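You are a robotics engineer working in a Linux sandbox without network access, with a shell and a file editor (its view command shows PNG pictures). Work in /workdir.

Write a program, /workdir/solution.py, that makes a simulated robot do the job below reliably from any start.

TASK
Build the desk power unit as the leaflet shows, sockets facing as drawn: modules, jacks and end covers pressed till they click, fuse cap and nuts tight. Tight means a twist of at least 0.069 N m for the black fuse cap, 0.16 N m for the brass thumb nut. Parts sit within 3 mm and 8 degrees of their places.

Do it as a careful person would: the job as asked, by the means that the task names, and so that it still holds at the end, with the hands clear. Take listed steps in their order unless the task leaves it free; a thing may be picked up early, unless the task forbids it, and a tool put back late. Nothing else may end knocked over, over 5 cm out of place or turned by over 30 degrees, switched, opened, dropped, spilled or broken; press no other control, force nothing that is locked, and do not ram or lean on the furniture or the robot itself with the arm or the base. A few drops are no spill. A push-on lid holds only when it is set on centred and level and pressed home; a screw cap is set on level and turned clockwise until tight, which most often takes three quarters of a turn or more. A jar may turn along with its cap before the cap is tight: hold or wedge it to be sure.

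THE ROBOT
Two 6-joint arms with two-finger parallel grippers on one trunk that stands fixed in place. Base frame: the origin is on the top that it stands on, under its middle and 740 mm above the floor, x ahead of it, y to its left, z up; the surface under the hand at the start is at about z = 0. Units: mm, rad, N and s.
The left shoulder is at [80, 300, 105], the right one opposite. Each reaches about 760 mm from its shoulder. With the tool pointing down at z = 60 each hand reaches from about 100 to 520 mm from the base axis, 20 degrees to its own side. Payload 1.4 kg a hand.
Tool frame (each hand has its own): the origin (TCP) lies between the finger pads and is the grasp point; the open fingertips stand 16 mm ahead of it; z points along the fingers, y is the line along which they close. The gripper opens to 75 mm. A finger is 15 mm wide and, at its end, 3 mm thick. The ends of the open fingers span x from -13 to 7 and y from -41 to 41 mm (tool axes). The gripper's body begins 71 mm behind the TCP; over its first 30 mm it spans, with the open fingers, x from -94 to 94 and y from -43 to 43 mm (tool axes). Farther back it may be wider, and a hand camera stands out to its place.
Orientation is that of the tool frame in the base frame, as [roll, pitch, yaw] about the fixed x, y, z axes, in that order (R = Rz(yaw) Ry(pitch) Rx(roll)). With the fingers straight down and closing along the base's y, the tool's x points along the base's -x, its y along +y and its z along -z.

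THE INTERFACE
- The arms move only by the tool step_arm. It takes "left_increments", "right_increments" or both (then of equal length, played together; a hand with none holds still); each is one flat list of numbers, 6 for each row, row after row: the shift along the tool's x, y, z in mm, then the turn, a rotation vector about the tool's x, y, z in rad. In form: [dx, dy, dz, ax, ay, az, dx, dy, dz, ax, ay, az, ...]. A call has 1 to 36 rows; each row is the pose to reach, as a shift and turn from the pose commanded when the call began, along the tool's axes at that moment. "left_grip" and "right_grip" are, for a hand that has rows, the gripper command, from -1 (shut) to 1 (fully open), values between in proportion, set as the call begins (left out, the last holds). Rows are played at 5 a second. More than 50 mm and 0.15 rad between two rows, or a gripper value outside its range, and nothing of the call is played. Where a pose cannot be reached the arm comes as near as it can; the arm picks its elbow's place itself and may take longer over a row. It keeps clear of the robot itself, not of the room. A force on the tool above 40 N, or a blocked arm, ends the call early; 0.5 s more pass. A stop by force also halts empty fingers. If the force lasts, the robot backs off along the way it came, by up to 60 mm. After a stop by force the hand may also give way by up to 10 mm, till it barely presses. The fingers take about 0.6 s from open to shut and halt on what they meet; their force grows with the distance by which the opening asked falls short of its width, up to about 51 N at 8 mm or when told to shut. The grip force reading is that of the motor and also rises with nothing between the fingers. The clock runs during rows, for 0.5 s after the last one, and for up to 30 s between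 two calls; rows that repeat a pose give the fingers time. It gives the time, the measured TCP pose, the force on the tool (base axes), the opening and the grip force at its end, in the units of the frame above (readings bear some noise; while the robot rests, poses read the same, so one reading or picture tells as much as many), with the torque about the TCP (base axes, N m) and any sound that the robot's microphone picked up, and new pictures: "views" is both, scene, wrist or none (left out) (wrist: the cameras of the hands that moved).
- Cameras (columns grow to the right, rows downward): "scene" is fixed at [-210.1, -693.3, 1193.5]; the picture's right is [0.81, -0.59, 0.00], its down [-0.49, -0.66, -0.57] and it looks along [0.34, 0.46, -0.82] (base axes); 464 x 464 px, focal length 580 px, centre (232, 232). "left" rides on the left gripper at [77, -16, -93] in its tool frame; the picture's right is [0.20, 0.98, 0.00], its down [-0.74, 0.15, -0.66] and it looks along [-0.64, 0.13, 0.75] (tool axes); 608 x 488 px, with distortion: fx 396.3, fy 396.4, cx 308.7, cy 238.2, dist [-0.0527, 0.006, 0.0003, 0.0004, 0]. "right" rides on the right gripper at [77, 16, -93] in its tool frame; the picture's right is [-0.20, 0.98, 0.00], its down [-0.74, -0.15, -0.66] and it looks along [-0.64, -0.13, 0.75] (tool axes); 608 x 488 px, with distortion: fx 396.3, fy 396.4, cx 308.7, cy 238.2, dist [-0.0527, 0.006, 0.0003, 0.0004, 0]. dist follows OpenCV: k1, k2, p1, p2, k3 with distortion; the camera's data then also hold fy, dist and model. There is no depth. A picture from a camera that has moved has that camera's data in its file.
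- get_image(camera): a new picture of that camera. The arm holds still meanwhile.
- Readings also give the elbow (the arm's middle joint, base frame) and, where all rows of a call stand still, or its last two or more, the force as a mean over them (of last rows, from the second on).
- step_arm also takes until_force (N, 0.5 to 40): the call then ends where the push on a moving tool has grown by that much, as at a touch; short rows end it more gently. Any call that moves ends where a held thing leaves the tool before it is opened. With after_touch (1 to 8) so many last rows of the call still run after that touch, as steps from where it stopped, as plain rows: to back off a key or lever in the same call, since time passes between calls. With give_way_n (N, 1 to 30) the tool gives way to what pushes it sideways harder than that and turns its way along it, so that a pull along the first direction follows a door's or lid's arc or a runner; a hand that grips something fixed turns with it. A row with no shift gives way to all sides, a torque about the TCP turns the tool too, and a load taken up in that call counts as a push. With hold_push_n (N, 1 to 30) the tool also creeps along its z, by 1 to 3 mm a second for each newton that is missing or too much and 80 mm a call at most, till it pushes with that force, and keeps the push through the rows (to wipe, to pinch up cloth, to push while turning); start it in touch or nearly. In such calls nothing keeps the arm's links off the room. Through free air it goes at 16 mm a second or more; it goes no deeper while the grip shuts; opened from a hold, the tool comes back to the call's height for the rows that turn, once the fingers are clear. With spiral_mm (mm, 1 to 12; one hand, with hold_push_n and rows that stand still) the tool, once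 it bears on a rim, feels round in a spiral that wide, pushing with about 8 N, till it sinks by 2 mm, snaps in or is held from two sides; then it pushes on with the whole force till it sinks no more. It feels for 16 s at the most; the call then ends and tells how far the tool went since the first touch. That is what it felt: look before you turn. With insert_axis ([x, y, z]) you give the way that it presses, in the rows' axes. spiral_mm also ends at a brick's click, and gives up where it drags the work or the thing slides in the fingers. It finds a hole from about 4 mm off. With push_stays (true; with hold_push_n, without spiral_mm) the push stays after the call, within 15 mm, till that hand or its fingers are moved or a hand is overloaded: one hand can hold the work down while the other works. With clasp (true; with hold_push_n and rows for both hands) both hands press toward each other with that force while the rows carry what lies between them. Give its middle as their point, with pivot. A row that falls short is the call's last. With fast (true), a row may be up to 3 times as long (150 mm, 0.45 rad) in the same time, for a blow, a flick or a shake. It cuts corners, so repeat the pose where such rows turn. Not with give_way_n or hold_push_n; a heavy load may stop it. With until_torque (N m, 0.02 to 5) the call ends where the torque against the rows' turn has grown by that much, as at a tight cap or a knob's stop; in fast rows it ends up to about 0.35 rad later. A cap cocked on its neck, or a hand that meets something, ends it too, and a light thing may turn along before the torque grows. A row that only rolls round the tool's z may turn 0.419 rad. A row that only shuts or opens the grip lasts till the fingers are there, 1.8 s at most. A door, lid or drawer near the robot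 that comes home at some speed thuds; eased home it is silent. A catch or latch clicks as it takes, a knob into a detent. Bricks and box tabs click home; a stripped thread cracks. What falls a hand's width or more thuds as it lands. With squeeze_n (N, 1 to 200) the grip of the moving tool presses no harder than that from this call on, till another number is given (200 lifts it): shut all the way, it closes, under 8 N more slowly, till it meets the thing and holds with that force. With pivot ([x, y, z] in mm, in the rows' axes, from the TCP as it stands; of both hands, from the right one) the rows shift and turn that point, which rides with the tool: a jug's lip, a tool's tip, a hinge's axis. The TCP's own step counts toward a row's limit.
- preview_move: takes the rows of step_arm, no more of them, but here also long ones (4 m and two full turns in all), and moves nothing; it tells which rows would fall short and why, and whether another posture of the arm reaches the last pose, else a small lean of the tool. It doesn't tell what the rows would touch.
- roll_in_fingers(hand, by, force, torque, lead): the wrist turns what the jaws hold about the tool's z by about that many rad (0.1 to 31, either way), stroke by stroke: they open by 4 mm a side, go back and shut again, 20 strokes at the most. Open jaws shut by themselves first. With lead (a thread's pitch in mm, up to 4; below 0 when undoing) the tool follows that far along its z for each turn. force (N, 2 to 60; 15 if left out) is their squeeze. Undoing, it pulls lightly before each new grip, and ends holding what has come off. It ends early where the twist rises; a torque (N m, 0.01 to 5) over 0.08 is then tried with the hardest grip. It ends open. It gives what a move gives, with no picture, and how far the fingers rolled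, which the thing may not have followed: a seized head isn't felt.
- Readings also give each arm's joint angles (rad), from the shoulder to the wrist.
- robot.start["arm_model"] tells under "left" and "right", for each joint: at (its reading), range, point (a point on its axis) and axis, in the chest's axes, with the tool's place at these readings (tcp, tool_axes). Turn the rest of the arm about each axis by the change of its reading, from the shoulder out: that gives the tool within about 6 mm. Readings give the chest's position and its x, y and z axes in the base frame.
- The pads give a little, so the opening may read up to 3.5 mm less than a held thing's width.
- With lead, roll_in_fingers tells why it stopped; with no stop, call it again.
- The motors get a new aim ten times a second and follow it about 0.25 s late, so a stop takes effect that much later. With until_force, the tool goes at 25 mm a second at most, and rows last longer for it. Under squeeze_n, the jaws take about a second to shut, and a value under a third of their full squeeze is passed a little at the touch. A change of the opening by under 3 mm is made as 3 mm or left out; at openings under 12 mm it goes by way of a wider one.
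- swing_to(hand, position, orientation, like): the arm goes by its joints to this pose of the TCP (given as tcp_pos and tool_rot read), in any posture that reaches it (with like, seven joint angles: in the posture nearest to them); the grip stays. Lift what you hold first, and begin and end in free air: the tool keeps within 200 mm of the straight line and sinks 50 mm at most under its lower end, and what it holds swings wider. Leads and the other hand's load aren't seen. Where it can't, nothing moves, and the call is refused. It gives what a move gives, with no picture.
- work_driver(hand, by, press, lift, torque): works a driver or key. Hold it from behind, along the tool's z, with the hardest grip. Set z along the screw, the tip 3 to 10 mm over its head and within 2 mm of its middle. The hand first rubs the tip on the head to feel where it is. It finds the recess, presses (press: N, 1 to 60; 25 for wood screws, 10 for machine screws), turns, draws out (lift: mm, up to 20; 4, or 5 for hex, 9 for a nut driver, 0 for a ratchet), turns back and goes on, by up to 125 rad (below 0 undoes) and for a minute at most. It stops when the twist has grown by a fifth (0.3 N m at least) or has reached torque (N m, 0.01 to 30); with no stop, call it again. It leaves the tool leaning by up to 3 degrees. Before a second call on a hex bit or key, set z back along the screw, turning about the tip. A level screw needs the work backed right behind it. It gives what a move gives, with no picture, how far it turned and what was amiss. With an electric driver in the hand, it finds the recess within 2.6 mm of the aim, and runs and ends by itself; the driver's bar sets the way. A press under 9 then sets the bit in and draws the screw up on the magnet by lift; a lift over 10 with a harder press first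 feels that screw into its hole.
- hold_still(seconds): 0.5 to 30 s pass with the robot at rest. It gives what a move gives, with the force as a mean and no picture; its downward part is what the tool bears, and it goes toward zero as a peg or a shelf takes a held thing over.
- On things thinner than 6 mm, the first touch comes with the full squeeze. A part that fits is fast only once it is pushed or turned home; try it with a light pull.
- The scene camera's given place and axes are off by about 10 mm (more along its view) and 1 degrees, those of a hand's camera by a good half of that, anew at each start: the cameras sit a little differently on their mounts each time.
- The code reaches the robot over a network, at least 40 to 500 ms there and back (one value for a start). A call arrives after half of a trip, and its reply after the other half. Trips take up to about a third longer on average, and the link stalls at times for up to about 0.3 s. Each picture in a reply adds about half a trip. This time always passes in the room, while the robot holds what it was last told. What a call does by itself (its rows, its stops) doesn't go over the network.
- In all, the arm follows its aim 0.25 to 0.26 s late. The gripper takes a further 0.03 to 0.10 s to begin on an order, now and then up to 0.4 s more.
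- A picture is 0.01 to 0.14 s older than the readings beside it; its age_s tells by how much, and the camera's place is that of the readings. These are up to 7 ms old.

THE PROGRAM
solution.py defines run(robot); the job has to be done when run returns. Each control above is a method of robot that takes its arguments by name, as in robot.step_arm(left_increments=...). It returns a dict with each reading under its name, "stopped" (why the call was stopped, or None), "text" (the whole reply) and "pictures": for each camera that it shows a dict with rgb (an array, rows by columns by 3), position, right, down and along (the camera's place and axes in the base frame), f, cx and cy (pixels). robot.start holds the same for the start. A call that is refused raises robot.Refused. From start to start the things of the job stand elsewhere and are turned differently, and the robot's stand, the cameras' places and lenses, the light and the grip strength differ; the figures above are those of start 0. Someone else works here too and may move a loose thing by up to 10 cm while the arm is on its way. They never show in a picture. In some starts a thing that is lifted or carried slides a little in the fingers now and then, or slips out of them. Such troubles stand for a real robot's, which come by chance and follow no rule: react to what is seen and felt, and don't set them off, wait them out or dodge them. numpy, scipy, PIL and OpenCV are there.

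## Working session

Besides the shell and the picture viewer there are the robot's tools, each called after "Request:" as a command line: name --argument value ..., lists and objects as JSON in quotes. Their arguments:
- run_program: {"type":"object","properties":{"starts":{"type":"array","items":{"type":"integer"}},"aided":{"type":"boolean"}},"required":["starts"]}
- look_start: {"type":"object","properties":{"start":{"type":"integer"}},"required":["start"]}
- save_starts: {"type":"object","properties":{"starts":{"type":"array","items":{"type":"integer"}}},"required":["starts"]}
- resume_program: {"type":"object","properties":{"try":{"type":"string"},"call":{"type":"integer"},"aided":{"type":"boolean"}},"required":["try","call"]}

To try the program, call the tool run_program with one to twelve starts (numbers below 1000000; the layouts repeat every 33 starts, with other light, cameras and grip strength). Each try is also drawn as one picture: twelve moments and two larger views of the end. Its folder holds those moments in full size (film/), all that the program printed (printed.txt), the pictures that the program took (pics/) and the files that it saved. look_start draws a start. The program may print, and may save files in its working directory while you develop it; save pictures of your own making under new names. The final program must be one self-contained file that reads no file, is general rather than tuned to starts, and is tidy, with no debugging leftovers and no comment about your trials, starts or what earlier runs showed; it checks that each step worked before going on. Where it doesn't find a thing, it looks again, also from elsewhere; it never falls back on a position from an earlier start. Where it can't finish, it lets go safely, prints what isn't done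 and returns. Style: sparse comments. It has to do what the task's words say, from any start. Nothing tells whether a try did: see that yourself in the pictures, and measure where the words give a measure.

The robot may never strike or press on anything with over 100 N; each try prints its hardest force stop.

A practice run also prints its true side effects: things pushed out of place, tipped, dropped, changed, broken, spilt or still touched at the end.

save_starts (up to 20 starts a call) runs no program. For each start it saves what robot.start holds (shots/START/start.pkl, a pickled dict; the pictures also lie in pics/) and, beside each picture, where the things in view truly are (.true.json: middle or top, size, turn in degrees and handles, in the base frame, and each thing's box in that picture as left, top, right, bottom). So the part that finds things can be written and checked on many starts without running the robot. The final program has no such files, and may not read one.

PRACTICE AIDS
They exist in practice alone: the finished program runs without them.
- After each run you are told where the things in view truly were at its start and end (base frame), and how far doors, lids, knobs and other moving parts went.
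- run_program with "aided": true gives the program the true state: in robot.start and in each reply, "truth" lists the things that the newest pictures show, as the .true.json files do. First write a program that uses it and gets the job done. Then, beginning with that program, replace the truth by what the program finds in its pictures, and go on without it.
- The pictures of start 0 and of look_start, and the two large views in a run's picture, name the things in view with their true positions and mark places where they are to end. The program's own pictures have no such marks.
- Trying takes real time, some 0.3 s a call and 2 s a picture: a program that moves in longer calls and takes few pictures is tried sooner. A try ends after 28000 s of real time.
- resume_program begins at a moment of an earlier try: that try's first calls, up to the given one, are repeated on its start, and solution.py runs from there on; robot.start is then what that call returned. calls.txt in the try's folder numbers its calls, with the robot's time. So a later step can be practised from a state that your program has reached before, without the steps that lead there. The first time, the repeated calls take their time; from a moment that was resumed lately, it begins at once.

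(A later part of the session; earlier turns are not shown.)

```bash
cd /workdir && cat src/10_geom.py src/20_shapes.py src/30_vision.py
```

```text
"""Builds the desk power unit with two arms and their hand cameras.

The hands survey the top, and every part is found by fitting its edges to the pictures. A part is set down and
taken again until it hangs upright from a hand that reaches its place, and is then guided in by sight.
"""
import itertools
import re

import cv2
import numpy as np
from scipy import ndimage
from scipy.spatial.transform import Rotation

DEG = np.pi / 180
UP = np.array([0., 0, 1])
DOWN = np.diag([-1., 1, -1])


class Failed(Exception):
    """A step did not work out."""


# ---------------------------------------------------------------- geometry

def rot(vector):
    return cv2.Rodrigues(np.array(vector, float))[0]


def rotvec(R):
    return Rotation.from_matrix(R).as_rotvec()


def pose(R=None, p=(0, 0, 0)):
    M = np.eye(4)
    if R is not None:
        M[:3, :3] = R
    M[:3, 3] = p
    return M


def shift(x=0., y=0., z=0.):
    return pose(p=(x, y, z))


def turn(x=0., y=0., z=0.):
    return pose(rot((x, y, z)))


def inv(M):
    return pose(M[:3, :3].T, -M[:3, :3].T @ M[:3, 3])


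def apply(M, points):
    return np.asarray(points, float) @ M[:3, :3].T + M[:3, 3]


def from_twist(t):
    return pose(rot(t[3:]), t[:3])


def to_twist(M):
    return np.r_[M[:3, 3], rotvec(M[:3, :3])]


def adjoint(M):
    A = np.zeros((6, 6))
    A[:3, :3] = A[3:, 3:] = M[:3, :3]
    A[:3, 3:] = np.cross(M[:3, 3], M[:3, :3].T).T
    return A


def norm(v):
    return np.linalg.norm(v, axis=-1)


def unit(v):
    return v / np.maximum(norm(v), 1e-9)[..., None]


def between(A, B, share):
    return pose(A[:3, :3] @ rot(rotvec(A[:3, :3].T @ B[:3, :3]) * share), A[:3, 3] + (B[:3, 3] - A[:3, 3]) * share)


# ---------------------------------------------------------------- kinematics

BASES = {'left': np.array([60., 300, 105]), 'right': np.array([60., -300, 105])}
SHOULDER, UPPER_ARM, FOREARM, WRIST, BEND = 20., 264., 252.24, 74., 0.2402
WRIST_TO_TCP = np.array([44., 0, 166.3])
LIMITS = np.array([[-2.58, -1.536, 0.44, -1.536, -1.536, -2.059], [2.58, 2.059, 3.054, 1.536, 1.536, 2.059]])


def links(side, q):
    """Frames of the six joints, then of the tool."""
    steps = (shift(*BASES[side]) @ turn(z=q[0]), shift(SHOULDER) @ turn(y=q[1]),
             shift(z=UPPER_ARM) @ turn(y=q[2] - BEND), shift(z=FOREARM) @ turn(y=q[3] + BEND - np.pi),
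             shift(z=-WRIST) @ turn(x=q[4]), turn(z=q[5]), pose(DOWN, DOWN @ WRIST_TO_TCP))
    return list(itertools.accumulate(steps, np.matmul))


def forward(side, q):
    """Tool poses for one or many sets of joint angles."""
    q = np.asarray(q, float)
    a = q.reshape(-1, 6).T
    fore, pitch = a[1] + a[2] - BEND, a[1] + a[2] + a[3] - np.pi
    r = SHOULDER + UPPER_ARM * np.sin(a[1]) + FOREARM * np.sin(fore) - WRIST * np.sin(pitch)
    z = UPPER_ARM * np.cos(a[1]) + FOREARM * np.cos(fore) - WRIST * np.cos(pitch)
    R = Rotation.from_euler('ZYX', np.c_[a[0], pitch, a[4]]) * Rotation.from_rotvec(np.outer(a[5], UP))
    M = np.tile(np.eye(4), (len(r), 1, 1))
    M[:, :3, :3] = R.as_matrix() @ DOWN
    M[:, :3, 3] = BASES[side] + np.c_[r * np.cos(a[0]), r * np.sin(a[0]), z] + M[:, :3, :3] @ WRIST_TO_TCP
    return M.reshape(q.shape[:-1] + (4, 4))


def inverse(side, M):
    """Joint angles for one or many tool poses, and how far inside their limits they lie."""
    R = M[..., :3, :3]
    w = M[..., :3, 3] - R @ WRIST_TO_TCP - BASES[side]
    R = R @ DOWN
    yaw = np.arctan2(w[..., 1], w[..., 0])
    c, s = np.cos(yaw)[..., None], np.sin(yaw)[..., None]
    out, across = c * R[..., 0, :] + s * R[..., 1, :], c * R[..., 1, :] - s * R[..., 0, :]
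    pitch = np.arctan2(out[..., 2], R[..., 2, 2])
    r = norm(w[..., :2]) - SHOULDER + WRIST * np.sin(pitch)
    z = w[..., 2] + WRIST * np.cos(pitch)
    elbow = np.arccos(np.clip((r * r + z * z - UPPER_ARM ** 2 - FOREARM ** 2) / (2 * UPPER_ARM * FOREARM), -1, 1))
    lift = np.arctan2(r, z) - np.arctan2(FOREARM * np.sin(elbow), UPPER_ARM + FOREARM * np.cos(elbow))
    q = np.stack([yaw, lift, elbow + BEND, pitch + np.pi - lift - elbow - BEND,
                  -np.arcsin(np.clip(across[..., 2], -1, 1)), np.arctan2(across[..., 0], across[..., 1])], -1)
    return q, np.minimum(q - LIMITS[0], LIMITS[1] - q).min(-1)


# ---------------------------------------------------------------- shapes

COLOURS = dict(top=(105, 130, 115), finger=(52, 52, 52), black=(38, 38, 38), hole=(18, 18, 18), slate=(58, 59, 62),
               white=(195, 195, 188), grey=(105, 107, 110), metal=(135, 136, 138), red=(165, 35, 30),
               yellow=(195, 165, 25), blue=(35, 70, 160), green=(35, 130, 50), orange=(200, 110, 30),
               purple=(110, 50, 145), brass=(140, 110, 20), wood=(165, 120, 70))
PAINTS = list(COLOURS)
PALETTE = np.array(list(COLOURS.values()), float)


def square(hx, hy, z, x=0., y=0.):
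    return np.array([[x - hx, y - hy, z], [x + hx, y - hy, z], [x + hx, y + hy, z], [x - hx, y + hy, z]], float)


def circle(r, z, x=0., y=0., n=12):
    a = np.arange(n) * 2 * np.pi / n
    r = r * (1 + (np.pi / n) ** 2 / 3)
    return np.c_[x + r * np.cos(a), y + r * np.sin(a), np.full(n, float(z))]


def box(colour, hx, hy, z0, z1, x=0., y=0., chamfer=0.):
    foot = [square(hx - chamfer, hy - chamfer, z0, x, y)] if chamfer else []
    return colour, foot + [square(hx, hy, z0 + chamfer, x, y), square(hx, hy, z1, x, y)]


def turned(colour, profile, x=0.):
    return colour, [circle(r, z, x) for r, z in profile]


def facing(polygon):
    return unit(np.cross(polygon, np.roll(polygon, -1, 0)).sum(0))


class Shape:
    """Convex solids, each a stack of rings, with flat marks for holes and labels."""

    def __init__(self, solids, marks=()):
        self.solids = [np.vstack(rings) for _, rings in solids]
        self.marks = [(PAINTS.index(colour), ring, facing(ring)) for colour, ring in marks]
        faces, paints, edges, self.starts = [], [], [], []
        for colour, rings in solids:
            first, n, last = len(faces), len(rings[0]), len(rings) - 1
            self.starts.append(first)
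            faces += [rings[0][::-1], rings[-1]]
            for k, i in itertools.product(range(last + 1), range(n)):
                j, side = (i + 1) % n, first + 2 + k * n
                edges.append((rings[k][i], rings[k][j], side - n + i if k else first,
                              side + i if k < last else first + 1, False))
                if k < last:
                    faces.append(np.array([rings[k][i], rings[k][j], rings[k + 1][j], rings[k + 1][i]]))
                    edges.append((rings[k][j], rings[k + 1][j], side + i, side + j, n > 4))
            paints += [PAINTS.index(colour)] * (len(faces) - first)
        self.normals = np.array([facing(f) for f in faces])
        self.offsets = np.array([n @ f.mean(0) for n, f in zip(self.normals, faces)])
        self.paints = np.array(paints)
        self.owner = np.searchsorted(self.starts, np.arange(len(faces)), 'right') - 1
        for _, ring, normal in self.marks:
            host = int(np.argmax(self.normals @ normal))
            edges += [(a, b, host, host, False) for a, b in zip(ring, np.roll(ring, -1, 0))]
        self.a, self.b, self.face_a, self.face_b, self.smooth = (np.array(column) for column in zip(*edges))
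        self.points = np.vstack(self.solids)
        self.low, self.high = self.points.min(0), self.points.max(0)
        self.centre = (self.low + self.high) / 2
        self.radius = norm(self.points - self.centre).max()

    def cast(self, eye, rays):
        """Distance, face normal and paint where each ray first meets the shape."""
        slope = rays @ self.normals.T
        t = (self.offsets - self.normals @ eye) / np.where(np.abs(slope) < 1e-9, 1e-9, slope)
        enter = np.where(slope < 0, t, -1e9)
        near = np.maximum.reduceat(enter, self.starts, 1)
        near[(near > np.minimum.reduceat(np.where(slope < 0, 1e9, t), self.starts, 1)) | (near < 0)] = np.inf
        solid, distance = near.argmin(1), near.min(1)
        face = np.where(self.owner == solid[:, None], enter, -2e9).argmax(1)
        paint, hit = self.paints[face], eye + rays * np.minimum(distance, 1e6)[:, None]
        for colour, ring, normal in self.marks:
            inward = np.cross(normal, np.roll(ring, -1, 0) - ring)
            inside = (hit @ inward.T > (ring * inward).sum(1)).all(1)
            paint[inside & (np.abs((hit - ring[0]) @ normal) < 0.01)] = colour
        return distance, self.normals[face], paint


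# ---------------------------------------------------------------- fitting edges

OPPONENT = np.array([[1 / 3, 1 / 3, 1 / 3], [0.7, -0.7, 0], [0.4, 0.4, -0.8]], np.float32)


class Unknown:
    """Numbers that a fit finds, each expected near zero with unit spread."""

    def __init__(self, size):
        self.value = np.zeros(size)


class Node:
    """A pose that a fit may change: its home, moved by a matrix times each of its unknowns."""

    def __init__(self, at):
        self.place(at)

    def place(self, at):
        self.home, self.pose, self.terms = at, at, []

    def free(self, play, unknown=None):
        self.terms.append((unknown or Unknown(play.shape[1]), play))
        self.update()

    def update(self):
        if self.terms:
            self.pose = self.home @ from_twist(sum(play @ unknown.value for unknown, play in self.terms))


class Body(Node):
    def __init__(self, kind, shape, at):
        super().__init__(at)
        self.kind, self.shape = kind, shape

    @property
    def centre(self):
        return apply(self.pose, self.shape.centre)

    def loosen(self, spread, axes=None):
        """Frees the body about its centre, along the base's axes or the given ones."""
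        self.place(self.pose)
        spread = np.array(spread, float)
        self.free((adjoint(inv(self.pose) @ pose(axes, self.centre)) * spread)[:, spread > 0])


class View(Node):
    """One undistorted picture and the pose of its camera."""

    def __init__(self, picture, at):
        super().__init__(at)
        self.focal = np.array([picture['f'], picture.get('fy', picture['f'])])
        self.middle = np.array([picture['cx'], picture['cy']])
        K = np.array([[self.focal[0], 0, self.middle[0]], [0, self.focal[1], self.middle[1]], [0, 0, 1]])
        self.size = np.array(picture['rgb'].shape[1::-1])
        maps = cv2.initUndistortRectifyMap(K, np.array(picture.get('dist', np.zeros(5)), float), None, K,
                                           tuple(map(int, self.size)), cv2.CV_32FC1)
        image = cv2.remap(np.float32(picture['rgb']), *maps, cv2.INTER_CUBIC, borderMode=cv2.BORDER_REPLICATE)
        self.rgb = np.maximum(cv2.GaussianBlur(image, (0, 0), 0.6), 0)
        self.hand = []

    def project(self, points):
        local = apply(inv(self.pose), points)
        return local[..., :2] / np.maximum(local[..., 2:], 1) * self.focal + self.middle

    def rays(self, pixels):
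        flat = (np.asarray(pixels, float) - self.middle) / self.focal
        return unit(np.concatenate([flat, np.ones(flat.shape[:-1] + (1,))], -1)) @ self.pose[:3, :3].T

    def on_level(self, pixels, z):
        rays, eye = self.rays(pixels), self.pose[:3, 3]
        return eye + rays * (z - eye[2]) / np.minimum(rays[..., 2:], -1e-3)

    def shows(self, pixels, border=3):
        return ((pixels > border) & (pixels < self.size - 1 - border)).all(-1)

    def sample(self, pixels, image=None):
        grid = np.float32(pixels).reshape(len(pixels), -1, 2)
        image = self.rgb if image is None else image
        values = cv2.remap(image, grid, None, cv2.INTER_LINEAR, borderMode=cv2.BORDER_REPLICATE)
        return values.reshape(pixels.shape[:-1] + image.shape[2:])

    def cast(self, pixels, bodies):
        """What each pixel should show: distance, normal, paint and the index of the body (-1: the top)."""
        rays, eye = self.rays(pixels), self.pose[:3, 3]
        distance = (eye[2] + 4) / np.maximum(-rays[:, 2], 1e-3)
        normal, paint, owner = np.tile(UP, (len(rays), 1)), np.zeros(len(rays), int), np.full(len(rays), -1)
        things = [(b.shape, b.pose) for b in bodies] + [(shape, self.pose @ at) for shape, at in self.hand]
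        for index, (shape, at) in enumerate(things):
            towards = apply(at, shape.centre) - eye
            close = np.flatnonzero(towards @ towards - (rays @ towards) ** 2 < shape.radius ** 2)
            if len(close):
                d, n, p = shape.cast(apply(inv(at), eye), rays[close] @ at[:3, :3])
                first = d < distance[close]
                close = close[first]
                distance[close], normal[close], paint[close] = d[first], n[first] @ at[:3, :3].T, p[first]
                owner[close] = index
        return distance, normal, paint, owner


class Trace:
    """Points on the edges of a body that a view should show, and the edges found across them."""

    def __init__(self, view, body, scene, spacing=5., most=500):
        self.view, self.body = view, body
        shape, eye = body.shape, view.pose[:3, 3]
        front = shape.normals @ apply(inv(body.pose), eye) > shape.offsets
        one, other = front[shape.face_a], front[shape.face_b]
        edge = np.flatnonzero(np.where(shape.smooth, one != other, one | other))
        a, b = apply(body.pose, shape.a[edge]), apply(body.pose, shape.b[edge])
        nearest = a + (b - a) * np.clip(((eye - a) * (b - a)).sum(1) / norm(b - a) ** 2, 0, 1)[:, None]
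        count = np.ceil(norm(b - a) / norm(nearest - eye) * view.focal[0] / spacing - 0.3).astype(int)
        self.edge = np.repeat(edge, count)
        self.share = (np.arange(count.sum()) - np.repeat(np.cumsum(count) - count, count) + 0.5) / np.repeat(count, count)
        along = shape.b[self.edge] - shape.a[self.edge]
        self.points = shape.a[self.edge] + along * self.share[:, None]
        self.pixels = view.project(apply(body.pose, self.points))
        step = view.project(apply(body.pose, self.points + along / np.repeat(count, count)[:, None])) - self.pixels
        self.across = unit(step)[:, ::-1] * (1, -1)
        self.weight = np.minimum(norm(step) / 5, 1) / np.sqrt(1 + np.repeat(count, count) / 12)
        self.contrast = np.zeros((len(self.edge), 3))
        shown = np.flatnonzero(view.shows(self.pixels) & (self.weight > 0.08))
        self.keep(shown[::len(shown) // (2 * most) + 1])
        if len(self.edge):
            self.drop_hidden([body] + [b for b in scene if b is not body])

    def keep(self, chosen):
        for name in ('edge', 'share', 'points', 'pixels', 'across', 'weight', 'contrast'):
            setattr(self, name, getattr(self, name)[chosen])

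    def drop_hidden(self, scene):
        n = len(self.edge)
        sides = np.vstack([self.pixels + k * self.across for k in (0.5, -0.5, 0, 2.5, -2.5)])
        distance, normal, paint, owner = (v.reshape(5, n, *v.shape[1:]) for v in self.view.cast(sides, scene))
        depth = norm(apply(self.body.pose, self.points) - self.view.pose[:3, 3])
        own = (owner[:2] == 0).any(0) & (distance[2] > depth - 0.3)
        crease = 1 - (normal[0] * normal[1]).sum(1)
        step = np.abs(distance[0] - distance[1]) > 1.5 + depth / 150
        colours = PALETTE[paint[:2]]
        self.contrast = (colours[0] - colours[1]) @ OPPONENT.T / colours.mean((0, 2))[:, None]
        self.contrast[:, 0] -= np.clip(self.contrast[:, 0], -0.45, 0.45)
        self.contrast[norm(self.contrast) < 0.3] = 0
        plain = paint[0] == paint[1]
        self.weight = self.weight * np.where(plain, np.where((crease > 0.5) | step, 0.6, 0.25), 1)
        self.keep(own & (~plain | (crease > 0.1) | step) & (owner < len(scene)).all(0))

    def response(self, pixels, reach):
        """Strength of the edge at each whole step across, up to `reach` pixels to both sides."""
        steps = np.arange(-reach - 1, reach + 2)[:, None, None] * self.across[:, None, None, :]
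        taps = np.array([-1.6, 0, 1.6])[:, None] * (self.across[:, ::-1] * (1, -1))[:, None, None, :]
        profile = self.view.sample(pixels[:, None, None, :] + steps + taps).mean(2) @ OPPONENT.T
        slope = profile[:, 2:] - profile[:, :-2]
        signed = np.maximum((slope * unit(self.contrast)[:, None]).sum(2), 0)
        strength = np.where(self.contrast.any(1)[:, None], signed, norm(slope))
        return strength, ndimage.uniform_filter1d(profile[:, 1:-1, 0], 5, axis=1) + 40

    def search(self, reach):
        strength, level = self.response(self.pixels, reach + 1)
        before, here, after = strength[:, :-2], strength[:, 1:-1], strength[:, 2:]
        peaks = np.where((here >= before) & (here > after), here / level[:, 1:-1], 0)
        best = np.argsort(-peaks, 1)[:, :4]
        offset = np.arange(-reach, reach + 1) + (after - before) / np.maximum(4 * here - 2 * before - 2 * after, 1e-6)
        peaks = np.take_along_axis(peaks, best, 1)
        self.belief = peaks ** 2 / (peaks ** 2 + 0.05 ** 2) * (0.6 + 0.4 * np.minimum(peaks / 0.25, 1))
        self.found = (self.pixels * self.across).sum(1)[:, None] + np.take_along_axis(offset, best, 1)

    def match(self, blur):
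        """Each point's distance from its edge, and the trust in it."""
        pixels = self.view.project(apply(self.body.pose, self.points))
        miss = (pixels * self.across).sum(1)[:, None] - self.found
        odds = self.belief * np.exp(-0.5 * np.minimum((miss / blur) ** 2, 50))
        total = odds.sum(1) + 1e-12
        return (odds * miss).sum(1) / total, total / (total + 0.15)

    def equations(self, blur):
        """Normal equations for a small move of the body in the camera's frame."""
        miss, trust = self.match(blur)
        local = apply(inv(self.view.pose) @ self.body.pose, self.points)
        flat = self.across * self.view.focal / local[:, 2:]
        push = np.c_[flat, -(flat * local[:, :2]).sum(1) / local[:, 2]]
        J = np.c_[push, np.cross(local, push)]
        weighted = J.T * (trust * self.weight / blur ** 2)
        return weighted @ J, weighted @ miss

    def support(self):
        """The share of the edges that were found where they belong."""
        return float(self.match(0.9)[1] @ self.weight / (0.87 * self.weight.sum()))


def refine(traces, blurs):
    """Moves the views and bodies of the traces till the edges agree."""
    nodes = list(dict.fromkeys(n for t in traces for n in (t.view, t.body)))
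    unknowns = list(dict.fromkeys(u for n in nodes for u, _ in n.terms))
    if not unknowns:
        return
    ends = np.cumsum([len(u.value) for u in unknowns])
    slots = {u: np.arange(end - len(u.value), end) for u, end in zip(unknowns, ends)}
    for blur in blurs:
        H, g = np.eye(ends[-1]), np.concatenate([u.value for u in unknowns])
        for t in traces:
            if t.view.terms or t.body.terms:
                h, b = t.equations(blur)
                carry = adjoint(inv(t.view.pose) @ t.body.pose)
                J = np.hstack([-play for _, play in t.view.terms] + [carry @ play for _, play in t.body.terms])
                slot = np.concatenate([slots[u] for u, _ in t.view.terms + t.body.terms])
                np.add.at(H, np.ix_(slot, slot), J.T @ h @ J)
                np.add.at(g, slot, J.T @ b)
        step = -np.linalg.solve(H, g)
        for u in unknowns:
            u.value = u.value + step[slots[u]]
        for n in nodes:
            n.update()


def fit(pairs, scene, reaches=(8, 3)):
    """Fits pairs of a view and a body, seeking edges ever nearer. Returns the last traces."""
    traces = []
    for reach in reaches:
        traces = [t for t in (Trace(view, body, scene) for view, body in pairs) if len(t.edge) > 5]
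        for t in traces:
            t.search(reach)
        if traces:
            refine(traces, np.geomspace(reach / 2, max(reach / 7, 0.7), 6))
    return traces
```

```bash
cd /workdir && cat tmp/dims.py tmp/lib.py
```

```text
D=dict(hy=22.5,head=22.,h=40.,wide=22.2,narrow=10.95,long=44.7,inx=1.7,iny=2.,ch=1.5,
 e_y=11.,e_r=3.5,p_x=9.,p_y=-7.,p_r=2.6, rk_x=7.,rk_y=13.,rk_h=43., nk_r=6.5,nk_i=3.5,nk_h=46., usb_x=6.,usb_y=2.8,usb_at=10.,
 port_p=20.,port_y=-4.,port_hx=7.8,port_hy=8.8,lab_y=14.,lab_hx=7.,lab_hy=5.,
 j_x=7.4,j_y=8.4,j_h=31.,j_ch=1.5,jp_x=5.5,jp_y=5.5,jp_at=0.,
 cap_r=10.2,cap_h=20.,cap_ch=1.,nut_r=12.2,nut_h=14.,nut_z=4.,nut_i=3.2,
 cv_x=9.,cv_y=29.,cv_h=39.,sl_x=3.5,sl_y=18.5,
 fr_x=213.,fr_y=29.,fr_h=17.,fr_ix=181.,fr_iy=23.,stud=197.,fr_r=3.7,
 b_x=231.,b_y=29.,b_z=3.,w_z=25.,w_iy=21.,w_x=213.,w_ix=178.7,div=1.3,div_z=25.,st_r=3.,st_h=52.,t_x=222.,t_hx=3.,t_hy=18.,t_h=21.,t_ch=1.5,
 bl_x=20.,bl_h=18.,bl_r=3.8,fu_r=3.15,fu_h=32.,fu_c=6.,
 f_tf=2.5,f_tb=-8.,f_tt=2.5,f_ti=0.,f_kz=-12.,f_kt=7.8,f_oz=-46.,f_ot=21.,f_bf=5.,f_bb=-70.,f_bi=4.2,f_bt=26.,f_ro=-.5,f_z=16.)
def shapes(D):
    d=type('d',(),D)
    def module(colour,hx,solids=(),marks=(),body=None):
        return Shape([box(body or colour,hx-d.inx,d.hy-d.iny,0,d.head,chamfer=d.ch),box(colour,hx,d.hy,d.head,d.h),*solids],marks)
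    pins=[('hole',circle(d.e_r,d.h,0,d.e_y))]+[('hole',circle(d.p_r,d.h,s*d.p_x,d.p_y)) for s in(1,-1)]
    S={}
    S['white socket module']=module('white',d.wide,marks=pins,body='grey')
    S['red socket module']=module('red',d.wide,marks=pins)
    S['black switch module']=module('black',d.narrow,[box('red',d.rk_x,d.rk_y,d.h,d.rk_h)])
    S['yellow fuse module']=module('yellow',d.narrow,[turned('black',[(d.nk_r,d.h),(d.nk_r,d.nk_h)])],[('hole',circle(d.nk_i,d.nk_h))])
    S['grey charger module']=module('grey',d.narrow,marks=[('hole',square(d.usb_x,d.usb_y,d.h,0,s*d.usb_at)) for s in(1,-1)])
    S['blue number module']=module('blue',d.narrow)
    cs=('blue','green','orange','purple')
    S['black data module']=module('black',d.long,marks=[m for i,c in enumerate(cs) for m in(('hole',square(d.port_hx,d.port_hy,d.h,(i-1.5)*d.port_p,d.port_y)),(c,square(d.lab_hx,d.lab_hy,d.h,(i-1.5)*d.port_p,d.lab_y)))])
    for c in cs: S[c+' data jack']=Shape([box(c,d.j_x,d.j_y,0,d.j_h,chamfer=d.j_ch)],[('hole',square(d.jp_x,d.jp_y,d.j_h,0,d.jp_at))])
    S['black fuse cap']=Shape([turned('black',[(d.cap_r,0),(d.cap_r,d.cap_h-d.cap_ch),(d.cap_r-d.cap_ch,d.cap_h)])])
    S['brass thumb nut']=Shape([turned('brass',[(7,0),(7,d.nut_z)]),turned('brass',[(d.nut_r,d.nut_z),(d.nut_r,d.nut_h)])],[('hole',circle(d.nut_i,d.nut_h))])
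    S['black end cover']=Shape([box('black',d.cv_x,d.cv_y,0,d.cv_h)],[('hole',square(d.sl_x,d.sl_y,0)[::-1])])
    S['fascia frame']=Shape([b for s in(1,-1) for b in(box('slate',(d.fr_x-d.fr_ix)/2,d.fr_y,0,d.fr_h,s*(d.fr_x+d.fr_ix)/2),box('slate',d.fr_ix,(d.fr_y-d.fr_iy)/2,0,d.fr_h,0,s*(d.fr_y+d.fr_iy)/2))],[('hole',circle(d.fr_r,d.fr_h,s*d.stud)) for s in(1,-1)])
    H=[box('metal',d.b_x,d.b_y,0,d.b_z)]
    for s in(1,-1):
        H+=[box('metal',d.w_x,(d.b_y-d.w_iy)/2,d.b_z,d.w_z,0,s*(d.b_y+d.w_iy)/2),box('metal',(d.w_x-d.w_ix)/2,d.w_iy,d.b_z,d.w_z,s*(d.w_x+d.w_ix)/2),
            turned('metal',[(d.st_r,d.w_z),(d.st_r,d.st_h-1.5),(d.st_r-1.2,d.st_h)],s*d.stud),
            ('metal',[square(d.t_hx,d.t_hy,d.b_z,s*d.t_x),square(d.t_hx,d.t_hy,d.t_h-d.t_ch*1.5,s*d.t_x),square(d.t_hx-d.t_ch,d.t_hy-d.t_ch,d.t_h,s*d.t_x)])]
    H+=[box('metal',d.div,d.w_iy,d.b_z,d.div_z,-180+22.5*k) for k in(1,2,4,6,8,10,11,15)]
    S['housing']=Shape(H)
    S['block']=Shape([box('wood',d.bl_x,d.bl_x,0,d.bl_h)])
    S['cartridge fuse']=Shape([turned('metal',[(d.fu_r,0),(d.fu_r,d.fu_c)]),turned('white',[(d.fu_r-.15,d.fu_c),(d.fu_r-.15,d.fu_h-d.fu_c)]),turned('metal',[(d.fu_r,d.fu_h-d.fu_c),(d.fu_r,d.fu_h)])])
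    def sect(z,t,s):
        k=(16-z)/78;xf,xb,yi=d.f_tf+(d.f_bf-d.f_tf)*k,d.f_tb+(d.f_bb-d.f_tb)*k,d.f_ti+(d.f_bi-d.f_ti)*k
        return square((xf-xb)/2,(t-yi)/2,z,(xf+xb)/2,s*(t+yi)/2)
    for s in(1,-1):
        R=[sect(z,t,s) for z,t in((-62,d.f_bt),(d.f_oz,d.f_ot),(d.f_kz,d.f_kt),(d.f_z,d.f_tt))]
        R[3][[0,3],2]+=d.f_ro
        S[f'finger{s}']=Shape([('finger',R[:3]),('finger',R[2:])])
    return S
D.update(f_tf=6.47,f_tb=-4.32,f_tt=2.04,f_ti=-1.06,f_kz=-12.98,f_kt=6.51,f_ot=19.81,f_bf=7.61,f_bb=-72.08,f_bi=2.87,f_ro=-1.66,f_z=13.64,f_bt=22.)
import pickle,glob,json,time,sys
for f in ('10_geom','20_shapes','30_vision'): exec(compile(open(f'/workdir/src/{f}.py').read(),f'/workdir/src/{f}.py','exec'))
exec(open('/workdir/tmp/dims.py').read())
np.set_printoptions(precision=2,suppress=True,linewidth=200)
def pose_of(r,h): return pose(Rotation.from_euler('xyz',r[h+'_tool_rot']).as_matrix(),r[h+'_tcp_pos'])
def cam_of(p): return pose(Rotation.from_matrix(np.array([p['right'],p['down'],p['along']]).T).as_matrix(),p['position'])
def draw(view,traces,k=1,text=''):
    im=(255*np.clip(view.rgb[...,::-1]/230,0,1)**.75).astype(np.uint8)
    im=cv2.resize(im,None,fx=k,fy=k,interpolation=cv2.INTER_CUBIC)
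    for t in traces:
        px=view.project(apply(t.body.pose,t.points));tr=t.match(.9)[1] if hasattr(t,'found') else np.ones(len(px))
        for p,w in zip(px,tr): cv2.circle(im,tuple(int(v) for v in ((p+.5)*k-.5)*16),14,(0,255,0) if w>.5 else (0,0,255),-1,cv2.LINE_AA,4)
    im=im[::-1,::-1].copy();cv2.putText(im,text,(4,16),0,.5,(0,255,255),1)
    return im
def sheet(ims,c,f='/workdir/tmp/m.png',k=1):
    ims=list(ims)
    while len(ims)%c: ims.append(ims[0]*0)
    g=np.vstack([np.hstack(ims[i:i+c]) for i in range(0,len(ims),c)])
    cv2.imwrite(f,cv2.resize(g,None,fx=k,fy=k,interpolation=cv2.INTER_AREA))
def dimfit(traces,keys,sig=1.5,blur=.7,extra=None):
    # joint step over nodes + dims
    nodes=list(dict.fromkeys(n for t in traces for n in(t.view,t.body)))
    U=list(dict.fromkeys(u for n in nodes for u,_ in n.terms))
    ends=np.cumsum([len(u.value) for u in U]);N=ends[-1]
    slots={u:np.arange(e-len(u.value),e) for u,e in zip(U,ends)}
    S0=shapes(D);SS=[shapes({**D,k:D[k]+.01}) for k in keys]
    H=np.diag(np.r_[np.ones(N),np.full(len(keys),1/sig**2)]);g=np.r_[np.concatenate([u.value for u in U]),np.zeros(len(keys))]
    for t in traces:
        miss,trust=t.match(blur);M=inv(t.view.pose)@t.body.pose;local=apply(M,t.points)
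        flat=t.across*t.view.focal/local[:,2:];push=np.c_[flat,-(flat*local[:,:2]).sum(1)/local[:,2]]
        J=np.c_[push,np.cross(local,push)]@np.hstack([-p for _,p in t.view.terms]+[adjoint(M)@p for _,p in t.body.terms])
        P=lambda S:(s:=S[t.body.kind]).a[t.edge]*(1-t.share[:,None])+s.b[t.edge]*t.share[:,None]
        P0=P(S0);pl=push@M[:3,:3]
        J=np.c_[J,np.array([((P(S)-P0)*pl).sum(1)*100 for S in SS]).T]
        sl=np.r_[np.concatenate([slots[u] for u,_ in t.view.terms+t.body.terms]),N+np.arange(len(keys))]
        W=J.T*(trust*t.weight/blur**2);H[np.ix_(sl,sl)]+=W@J;g[sl]+=W@miss
    C=np.linalg.inv(H);st=-C@g
    for u in U:u.value=u.value+st[slots[u]]
    for n in nodes:n.update()
    for k,v in zip(keys,st[N:]): D[k]+=v
    S=shapes(D)
    for t in traces:t.body.shape=S[t.body.kind]
    return S,np.sqrt(np.diag(C)[N:])
PALM=Shape([box('finger',52,70,-100,-60,x=-42)])
def handof(S,mount,gap): return [(S[f'finger{s}'],inv(mount)@shift(y=s*gap/2)) for s in(1,-1)]+[(PALM,inv(mount))]
def jac(side,q,at):
    F=links(side,q);ax=[2,1,1,1,0,2]
    return np.array([adjoint(inv(at)@F[i])[:,3+ax[i]] for i in range(6)]).T
def truth_body(o,S,k=0):
    sh=S[o['name']]
    R=turn(z=o['yaw']*DEG+k*np.pi)@turn(y=o['tilt']*DEG)
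    return Body(o['name'],sh,shift(*o['centre'])@R@shift(*-sh.centre))
def drop(b):
    b.place(shift(z=-apply(b.pose,b.shape.points)[:,2].min())@b.pose);return b
```

```bash
cd /workdir && cat tmp/w1.py tmp/w2.py tmp/fing.py; cat src/xbase.py src/xbase2.py src/x1.py
```

```text
exec(open('tmp/lib.py').read())
S=shapes(D);MT,_=pickle.load(open('tmp/mounts.pkl','rb'))
def load(run):
    L=pickle.load(open(f'runs/{run}/log.pkl','rb'));V=[];B={}
    for i,e in enumerate(L):
        r=e['r']
        for o in r.get('truth',[]):
            B.setdefault((o['name'],*o['centre']),[o,i,i])[2]=i
        if e['tag']=='start' or not r['pictures'] or e['tag'] in('grip0','grip35'): continue
        h=e['h'];p=r['pictures'][h]
        v=View(p,cam_of(p)@from_twist(MT[run,h]));v.rgb=np.uint8(np.clip(v.rgb+.5,0,255));v.tool=pose_of(r,h);v.mount=inv(v.tool)@v.pose;v.hand=handof(S,v.mount,r[h+'_finger_gap'])
        v.h=h;v.i=i;v.run=run;v.tag=e['tag'];v.q=inverse(h,v.tool)[0];v.prev=inverse(h,pose_of(L[i-1]['r'],h))[0]
        v.free(adjoint(inv(v.mount))*np.array([3,3,3,.04,.04,.04]));V.append(v)
    out=[]
    for (n,*c),(o,i0,i1) in B.items():
        if any(k[0]==n and k[1:]!=tuple(c) and ('white' not in n or norm(np.array(k[1:])-c)<60) for k in B): continue
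        b=truth_body(o,S);b.o=o;out.append(b)
    return V,out
_s=View.sample
View.sample=lambda s,p,image=None:_s(s,p,np.float32(s.rgb))
def pairs(v,B,far=330): return [(v,b) for b in B if norm(b.centre-v.pose[:3,3])<far+b.shape.radius and (b.shape.radius>100 or v.shows(v.project(b.centre),-30))]
if __name__=='__main__':
  OUT={}
  for run in('007_start0','007_start11','007_start17'):
    V,B=load(run)
    for v in V: fit(pairs(v,B,450),B,(30,16,8,4))
    for b in B:
        if b.o['tilt']:
            sc=[]
            for k in(0,1):
                b.place(truth_body(b.o,S,k).pose);drop(b);b.loosen([1,1,0,0,0,.02])
                keep=[(v,v.terms) for v in V]
                for v in V:v.terms=[]
                T=fit([p for v in V for p in pairs(v,[b],250)],B,(4,3));sc.append(np.mean([t.support() for t in T]) if T else 0)
                for v,t in keep:v.terms=t
            b.place(truth_body(b.o,S,int(np.argmax(sc))).pose);print(b.kind,np.array(sc))
        if 'fuse'!=b.kind[-4:]:drop(b)
    fr=[b for b in B if 'frame' in b.kind][0];yaw=(fr.o['yaw']%180-180)*DEG
    HV=[v for v in V if v.tag=='frame']
    keep=[(v,v.terms) for v in V]
    for v in V:v.terms=[]
    best=[]
    for dx in range(-150,-60,12):
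      for dy in range(-30,31,15):
        hb=Body('housing',S['housing'],shift(fr.centre[0]+dx,fr.centre[1]+dy,0)@turn(z=yaw));hb.loosen([10,10,0,0,0,.05])
        T=fit([(v,hb) for v in HV],[],(24,10,4));best.append((np.mean([t.support() for t in T]),hb))
    for v,t in keep:v.terms=t
    s,hb=max(best,key=lambda x:x[0]);print('housing',s,to_twist(hb.pose));hb.o=None;B.append(hb)
    OUT[run]=([(b.kind,b.pose,b.o) for b in B],{v.i:v.pose for v in V})
  pickle.dump(OUT,open('tmp/w1.pkl','wb'))
__name__='x'
exec(open('tmp/w1.py').read())
import os
src='tmp/w2.pkl' if os.path.exists('tmp/w2.pkl') else 'tmp/w1.pkl'
IN=pickle.load(open(src,'rb'));W={}
if 'D' in IN: D.update(IN.pop('D'))
D.update(eval(sys.argv[2]) if len(sys.argv)>2 else {});S=shapes(D)
for run,(bs,vp) in IN.items():
    V,_=load(run);B=[]
    for kind,P,o in bs:
        b=Body(kind,S[kind],P);b.o=o;B.append(b)
        if kind=='cartridge fuse' and not any(k=='block' for k,_,_ in bs):
            k=Body('block',S['block'],shift(z=-5)@P);k.o=None;B.append(k)
    for b in B: b.loosen([.5,.5,.3 if b.o['tilt'] else .02,*([.02,.02] if b.o['tilt']==85 else [0,0]),.006] if b.o else [5,5,0,0,0,.03])
    for v in V:
        u,pl=v.terms[0];u.value=np.linalg.solve(pl,to_twist(inv(v.home)@vp[v.i]));v.update()
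    W[run]=V,B
def go(reaches):
    A=[]
    for V,B in W.values():
        A+=fit([p for v in V for p in pairs(v,B,260)],B,reaches)
    return A
keys=[k for k in D if k[:2]!='f_' and k not in('hy','sl_x','sl_y')]
if src=='tmp/w1.pkl':
    for V,B in W.values():
        for v in V:
            if v.tag=='house':v.terms[0][0].value*=0;v.update()
    go((24,12))
for i,r in enumerate(eval(sys.argv[1])):
    A=go((r,))
    good={v:np.average([t.support() for t in A if t.view is v],weights=[len(t.edge) for t in A if t.view is v]) for v in {t.view for t in A}}
    thr=np.quantile(list(good.values()),.25)
    S,sd=dimfit([t for t in A if good[t.view]>thr],keys,blur=max(r/5,.7));print(r,np.quantile(list(good.values()),[0,.1,.25,.5,.9]))
print(', '.join(f'{k}={D[k]:.2f}'+('?' if s>.2 else '') for k,s in zip(keys,sd)))
OUT={run:([(b.kind,b.pose,b.o) for b in B],{v.i:v.pose for v in V}) for run,(V,B) in W.items()};OUT['D']=D
pickle.dump(OUT,open('tmp/w2.pkl','wb'))
pickle.dump([(v.run,v.h,v.i,v.q,v.prev,v.tool,v.pose@inv(v.mount),g,sum(t.equations(.7)[0] for t in A if t.view is v),v.mount) for v,g in good.items()],open('tmp/err.pkl','wb'))
A=go((3,))
sel=[('007_start11',61),('007_start11',46),('007_start0',62),('007_start0',8),('007_start11',43),('007_start11',5)]
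sheet([draw(v,[t for t in A if t.view is v],2)[330:900,290:920] for run,i in sel for v in W[run][0] if v.i==i],3)
exec(open('tmp/lib.py').read())
S=shapes(D)
groups=[]
for run in ('007_start0','007_start11','007_start17'):
    L=pickle.load(open(f'runs/{run}/log.pkl','rb'))
    for h in('left','right'):
        E=[e for e in L if e.get('h')==h and e['r']['pictures']]
        groups.append((run,h,[e['r'] for e in E[:3]+E[8:9]]))
for s in range(1,35):
    r=pickle.load(open(f'shots/{s}/start.pkl','rb'))
    groups+=[(s,h,[r]) for h in('left','right')]
G=[]
for run,h,R in groups:
    u=Unknown(6);P=[]
    for r in R:
        v=View(r['pictures'][h],cam_of(r['pictures'][h]));v.free(np.diag([3,3,7,.012,.012,.012]),u)
        P.append((v,[Body(f'finger{s}',S[f'finger{s}'],pose_of(r,h)@shift(y=s*r[h+'_finger_gap']/2)) for s in(1,-1)]))
    G.append((run,h,u,P))
def go(reach):
    A=[]
    for run,h,u,P in G:
        T=[]
        for v,B in P:
            for b in B:
                t=Trace(v,b,B);t.keep(t.contrast.any(1)&(t.points[:,2]>-38));t.search(reach);T.append(t)
        refine(T,np.geomspace(reach/2,max(reach/7,.7),6));A+=T
    return A
for r in(40,20,10):A=go(r)
keys=[k for k in D if k[:2]=='f_' and k not in('f_bt','f_oz')]
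for i in range(10):
    A=go(6 if i<4 else 3);S,sd=dimfit(A,keys,blur=2 if i<4 else .8)
print({k:(round(float(D[k]),2),round(float(s),2)) for k,s in zip(keys,sd)})
A=go(3)
U=np.array([u.value*[3,3,7,.012/DEG,.012/DEG,.012/DEG] for _,_,u,_ in G]);print(U[:6],U[::2].mean(0),U[1::2].mean(0),U.std(0),np.abs(U).max(0),sep='\n')
print(np.sort([t.support() for t in A])[:20])
pickle.dump(({(run,h):u.value*[3,3,7,.012,.012,.012] for run,h,u,_ in G},D),open('tmp/mounts.pkl','wb'))
import numpy as np, cv2, time, pickle
from scipy.spatial.transform import Rotation as Rot

def rv(v): return Rot.from_rotvec(v).as_matrix()
def vec(R): return Rot.from_matrix(R).as_rotvec()
def rz(a): return rv([0,0,a])
def ry(a): return rv([0,a,0])
def rx(a): return rv([a,0,0])
def T(R=None,p=(0,0,0)):
    M=np.eye(4)
    if R is not None: M[:3,:3]=R
    M[:3,3]=p
    return M
def inv(M): return T(M[:3,:3].T,-M[:3,:3].T@M[:3,3])
DOWN=np.diag([-1.,1,-1])
J=[0,1,3,4,5,6]
class Kin:
    def __init__(s,m,chest):
        s.q0=np.array(m['at'])[J]; s.lim=np.array(m['range'])[J]
        s.pt=np.array(m['point'])[J]+chest; s.ax=np.array(m['axis'])[J]
        s.ax/=np.linalg.norm(s.ax,axis=1)[:,None]
        s.T0=T(Rot.from_matrix(np.array(m['tool_axes']).T).as_matrix(),np.array(m['tcp'])+chest)
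    def fk(s,q,jac=False):
        M=np.eye(4); A=[];P=[]
        for i in range(6):
            A.append(M[:3,:3]@s.ax[i]);P.append(M[:3,:3]@s.pt[i]+M[:3,3])
            R=rv(s.ax[i]*(q[i]-s.q0[i]))
            M=M@T(R,s.pt[i]-R@s.pt[i])
        M=M@s.T0
        if not jac: return M
        A=np.array(A);P=np.array(P)
        return M,np.vstack([np.cross(A,M[:3,3]-P).T,A.T])
    def ik(s,G,q=None):
        q=s.q0.copy() if q is None else q.copy()
        W=np.array([1,1,1,200,200,200.])
        for it in range(100):
            M,Jm=s.fk(q,True)
            e=np.r_[G[:3,3]-M[:3,3],vec(G[:3,:3]@M[:3,:3].T)]*W
            if np.linalg.norm(e)<0.05: break
            Jw=Jm*W[:,None]
            d=np.linalg.solve(Jw.T@Jw+25*np.eye(6),Jw.T@e)
            d*=min(1,0.3/np.abs(d).max())
            q=np.clip(q+d,s.lim[:,0],s.lim[:,1])
        return q,np.linalg.norm(e)
def pose_of(r,h): return T(Rot.from_euler('xyz',r[h+'_tool_rot']).as_matrix(),r[h+'_tcp_pos'])
def cam_of(p): return T(Rot.from_matrix(np.array([p['right'],p['down'],p['along']]).T).as_matrix(),p['position'])
LOG=[]
class Arm:
    def __init__(s,robot,h):
        s.robot=robot;s.h=h;s.r=robot.start
        s.kin=Kin(robot.start['arm_model'][h],np.array([0,0,105.]))
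        s.cmd=s.pose.copy(); s.cmd[2,3]+=6
        s.mount=inv(s.pose)@cam_of(robot.start['pictures'][h]) if h in robot.start.get('pictures',{}) else None
    @property
    def pose(s): return pose_of(s.r,s.h)
    @property
    def q(s): return np.array(s.r[s.h+'_joint angles'])[J]
    def note(s,r,tag=''):
        s.r=r
        LOG.append(dict(tag=tag,h=s.h,cmd=s.cmd.copy(),r={k:v for k,v in r.items() if k!='arm_model'}))
        return r
    def rows(s,poses,tag='',grip=None,**kw):
        I=inv(s.cmd); L=[]
        for P in poses:
            D=I@P; L+=list(D[:3,3])+list(vec(D[:3,:3]))
        kw[s.h+'_increments']=[float(x) for x in L]
        if grip is not None: kw[s.h+'_grip']=float(np.clip(grip/37.5-1,-1,1))
        r=s.robot.step_arm(**kw); s.cmd=poses[-1].copy()
        return s.note(r,tag)
    def move(s,G,step=30,turn=0.12,hold=0,**kw):
        A=s.cmd; w=vec(A[:3,:3].T@G[:3,:3]); d=G[:3,3]-A[:3,3]
        n=int(min(36-hold,max(1,np.ceil(np.linalg.norm(d)/step),np.ceil(np.linalg.norm(w)/turn))))
        return s.rows([T(A[:3,:3]@rv(w*k/n),A[:3,3]+d*k/n) for k in range(1,n+1)]+[G]*hold,**kw)
    def swing(s,G,tag='swing'):
        r=s.robot.swing_to(hand=s.h,position=[float(x) for x in G[:3,3]],orientation=[float(x) for x in Rot.from_matrix(G[:3,:3]).as_euler('xyz')])
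        s.cmd=G.copy(); return s.note(r,tag)
    def err(s):
        P=s.pose
        return np.round(P[:3,3]-s.cmd[:3,3],1),np.round(np.degrees(vec(P[:3,:3]@s.cmd[:3,:3].T)),2)
def save(): pickle.dump(LOG,open('log.pkl','wb'))
def lookat(c,t,up):
    z=np.array(t,float)-c; z/=np.linalg.norm(z)
    y=np.array(up,float); y=y-z*(y@z); y/=np.linalg.norm(y)
    return T(np.array([np.cross(y,z),y,z]).T,c)
BASE={'left':np.array([60.,300,105]),'right':np.array([60.,-300,105])}
L0,L1,L2,L3,BEND=20.,264.,252.24,74.,0.2402
TOOL=np.array([44.,0,166.3])
LIM=np.array([[-2.58,2.58],[-1.536,2.059],[.035,3.054],[-1.536,1.536],[-1.536,1.536],[-2.059,2.059]])
def fk(h,a):
    th=a[1]+a[2]+a[3]-np.pi
    r=L0+L1*np.sin(a[1])+L2*np.sin(a[1]+a[2]-BEND)-L3*np.sin(th)
    z=L1*np.cos(a[1])+L2*np.cos(a[1]+a[2]-BEND)-L3*np.cos(th)
    R=rz(a[0])@ry(th)@rx(a[4])@rz(a[5])@DOWN
    return T(R,BASE[h]+[r*np.cos(a[0]),r*np.sin(a[0]),z]+R@TOOL)
def ik(h,G):
    R=G[:3,:3];W=G[:3,3]-R@TOOL-BASE[h]
    a1=np.arctan2(W[1],W[0]);M=rz(-a1)@R@DOWN
    th=np.arctan2(M[0,2],M[2,2]);a5=-np.arcsin(M[1,2]);a6=np.arctan2(M[1,0],M[1,1])
    r=np.hypot(W[0],W[1])-L0+L3*np.sin(th);z=W[2]+L3*np.cos(th)
    c=(r*r+z*z-L1*L1-L2*L2)/(2*L1*L2)
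    e=np.arccos(np.clip(c,-1,1))
    a2=np.arctan2(r,z)-np.arctan2(L2*np.sin(e),L1+L2*np.cos(e))
    a=np.array([a1,a2,e+BEND,th+np.pi-a2-e-BEND,a5,a6])
    return a,min((a-LIM[:,0]).min(),(LIM[:,1]-a).min(),e-.2)
def jmove(a,q,hold=0,**kw):
    q0=ik(a.h,a.cmd)[0]
    for n in range(1,200):
        P=[fk(a.h,q0+(q-q0)*k/n) for k in range(n+1)]
        if all(np.linalg.norm(x[:3,3]-y[:3,3])<45 and np.linalg.norm(vec(x[:3,:3].T@y[:3,:3]))<.14 for x,y in zip(P,P[1:])): break
    P=P[1:]+[P[-1]]*hold
    while len(P)>36: a.rows(P[:30]);P=P[30:]
    return a.rows(P,**kw)

HP=np.array([[x,y*s,z] for s in(1,-1) for x,y,z in[(7,41,16),(-13,41,16),(-94,60,-71),(20,65,-71),(95,30,-90),(75,30,-85),(-80,30,-170)]])
def run(robot):
    np.set_printoptions(precision=1,suppress=True,linewidth=200)
    A={h:Arm(robot,h) for h in('left','right')}
    tr=robot.start['truth']
    fr=[o for o in tr if o['name']=='fascia frame'][0]; fc=np.array(fr['centre'])
    LOG.append(dict(tag='start',r=robot.start))
    def safe(h,G):
        P=HP@G[:3,:3].T+G[:3,3]
        if P[:,2].min()<58: return False
        near=np.abs(P[:,1]-(fc[1]-40))<270
        if (P[near,0]>fc[0]+150+.57*P[near,2]).any(): return False
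        if P[:,1].max()>fc[1]+600 or P[:,0].max()>fc[0]+330: return False
        if np.hypot(P[:,0]-60,np.abs(P[:,1])-300).min()<110 or np.hypot(P[:,0],P[:,1]).min()<100: return False
        return ik(h,G)[1]>.06
    try:
        for h,s in(('left',1),('right',-1)):
            a=A[h];a.cmd=a.pose.copy();home=ik(h,T(rz(s*.5)@DOWN,[300,400*s,125]))[0]
            for g in(0,35,75): a.move(a.cmd,hold=4,grip=g,views='wrist',tag=f'grip{g}')
            seen=set();tg=[]
            for o in tr+EXTRA.get(round(fc[1]),[]):
                if o['name'] in seen or 'fascia' in o['name'] or s*(o['centre'][1]-fc[1]*.5)<0: continue
                seen.add(o['name']);tg.append((o['name'],np.array(o['centre'],float),2 if 'jack' in o['name'] else 3))
            tg+=[('house',fc+[-85,s*y,10],3) for y in(215,150,70,0)]+[('frame',fc+[0,s*190,5],2)]
            for name,c,n in tg:
                C=[]
                for yaw in np.arange(-3.1,3.1,.2):
                    for tilt in(-25,0,20):
                        R=rz(yaw)@ry(-np.radians(tilt))@DOWN
                        for d in(140,160,190,230):
                            G=T(R,c-R@(a.mount@[0,-.17*d,d,1])[:3])
                            if safe(h,G): C.append((G,(G@a.mount)[:3,3]-c,d));break
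                got=[]
                for k in range(min(n,len(C))):
                    sc=[(min([np.linalg.norm(v/d-w) for w in got]) if got else abs(v[1])/d)-d/300 for G,v,d in C]
                    G,v,d=C[int(np.argmax(sc))];got.append(v/d)
                    q0=ik(h,a.cmd)[0];q=ik(h,G)[0]
                    if not all((HP@(M:=fk(h,q0+(q-q0)*t))[:3,:3].T+M[:3,3])[:,2].min()>52 for t in np.linspace(0,1,20)):
                        m=(q+q0)/2;m[1]-=.15;m[2]-=.1;jmove(a,m)
                    r=jmove(a,q,views='wrist',tag=name,hold=1)
                    if r['stopped']: print(name,r['stopped']);return
            jmove(a,home)
    finally: save()
EXTRA={0:[dict(name='cover1',centre=[514,349,9]),dict(name='yellow fuse module',centre=[135,414,11])],162:[dict(name='cover1',centre=[395,485,20])]}
```

View /workdir/start0/pics/000_scene.png

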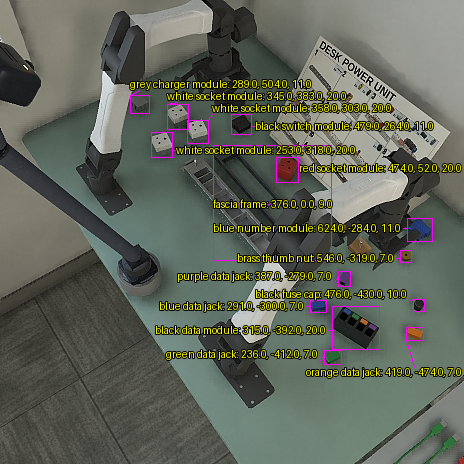

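```bash
cd /workdir && export OMP_NUM_THREADS=1 && cp tmp/w2.pkl tmp/w2_old.pkl && time python3 tmp/w2.py "[6,5,4,3,3]" "dict(port_y=0,port_hy=8.8,b_z=3,t_h=25,t_ch=2)"; ls runs/005_start0 runs/005_start0/pics
```

```text
6 [0.2  0.72 0.87 0.9  0.94]
5 [0.21 0.74 0.87 0.9  0.94]
4 [0.2  0.74 0.87 0.9  0.94]
3 [0.2  0.74 0.87 0.9  0.94]
3 [0.2  0.75 0.87 0.9  0.94]
head=22.17, h=39.84, wide=21.92, narrow=10.65, long=44.64, inx=1.33, iny=2.20, ch=1.82, e_y=11.21, e_r=3.68, p_x=9.56, p_y=-7.94, p_r=2.65, rk_x=5.89, rk_y=12.96, rk_h=43.21, nk_r=6.91, nk_i=3.61, nk_h=45.97, usb_x=6.52, usb_y=2.71, usb_at=9.10, port_p=21.10, port_y=-0.03, port_hx=7.74, port_hy=8.83, lab_y=15.61, lab_hx=7.60, lab_hy=4.59, j_x=7.29, j_y=8.34, j_h=31.16, j_ch=1.66, jp_x=6.12, jp_y=4.49, jp_at=0.01, cap_r=10.20, cap_h=19.43, cap_ch=1.38, nut_r=12.23, nut_h=13.89, nut_z=3.81, nut_i=3.25, cv_x=9.00?, cv_y=29.00?, cv_h=39.00?, fr_x=213.02, fr_y=28.97, fr_h=16.71, fr_ix=180.62, fr_iy=23.37, stud=197.51, fr_r=3.67, b_x=230.19, b_y=28.90, b_z=2.92, w_z=27.63, w_iy=21.03, w_x=213.05, w_ix=178.51, div=1.51, div_z=27.66, st_r=2.79, st_h=53.22, t_x=221.24, t_hx=3.62, t_hy=17.27, t_h=24.10, t_ch=1.57, bl_x=20.00, bl_h=15.35, bl_r=3.80?, fu_r=3.09, fu_h=31.33, fu_c=5.39
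runs/005_start0:
calls.txt
film
film.png
log.pkl
pics
printed.txt
solution.py

runs/005_start0/pics:
000_left.json
000_left.png
000_right.json
000_right.png
000_scene.json
000_scene.png
001_left.json
001_left.png
002_left.json
002_left.png
003_left.json
003_left.png
005_left.json
005_left.png
006_left.json
006_left.png
007_left.json
007_left.png
010_right.json
010_right.png
011_right.json
011_right.png
012_right.json
012_right.png
014_right.json
014_right.png
015_right.json
015_right.png
016_right.json
016_right.png
019_scene.json
019_scene.png
020_scene.json
020_scene.png
021_scene.json
021_scene.png
022_scene.json
022_scene.png
023_scene.json
023_scene.png
025_scene.json
025_scene.png
027_scene.json
027_scene.png
029_scene.json
029_scene.png
034_left.json
034_left.png
036_left.json
036_left.png
039_left.json
039_left.png
041_left.json
041_left.png
043_left.json
043_left.png
real	0m37.102s
user	0m37.135s
sys	0m0.504s
```

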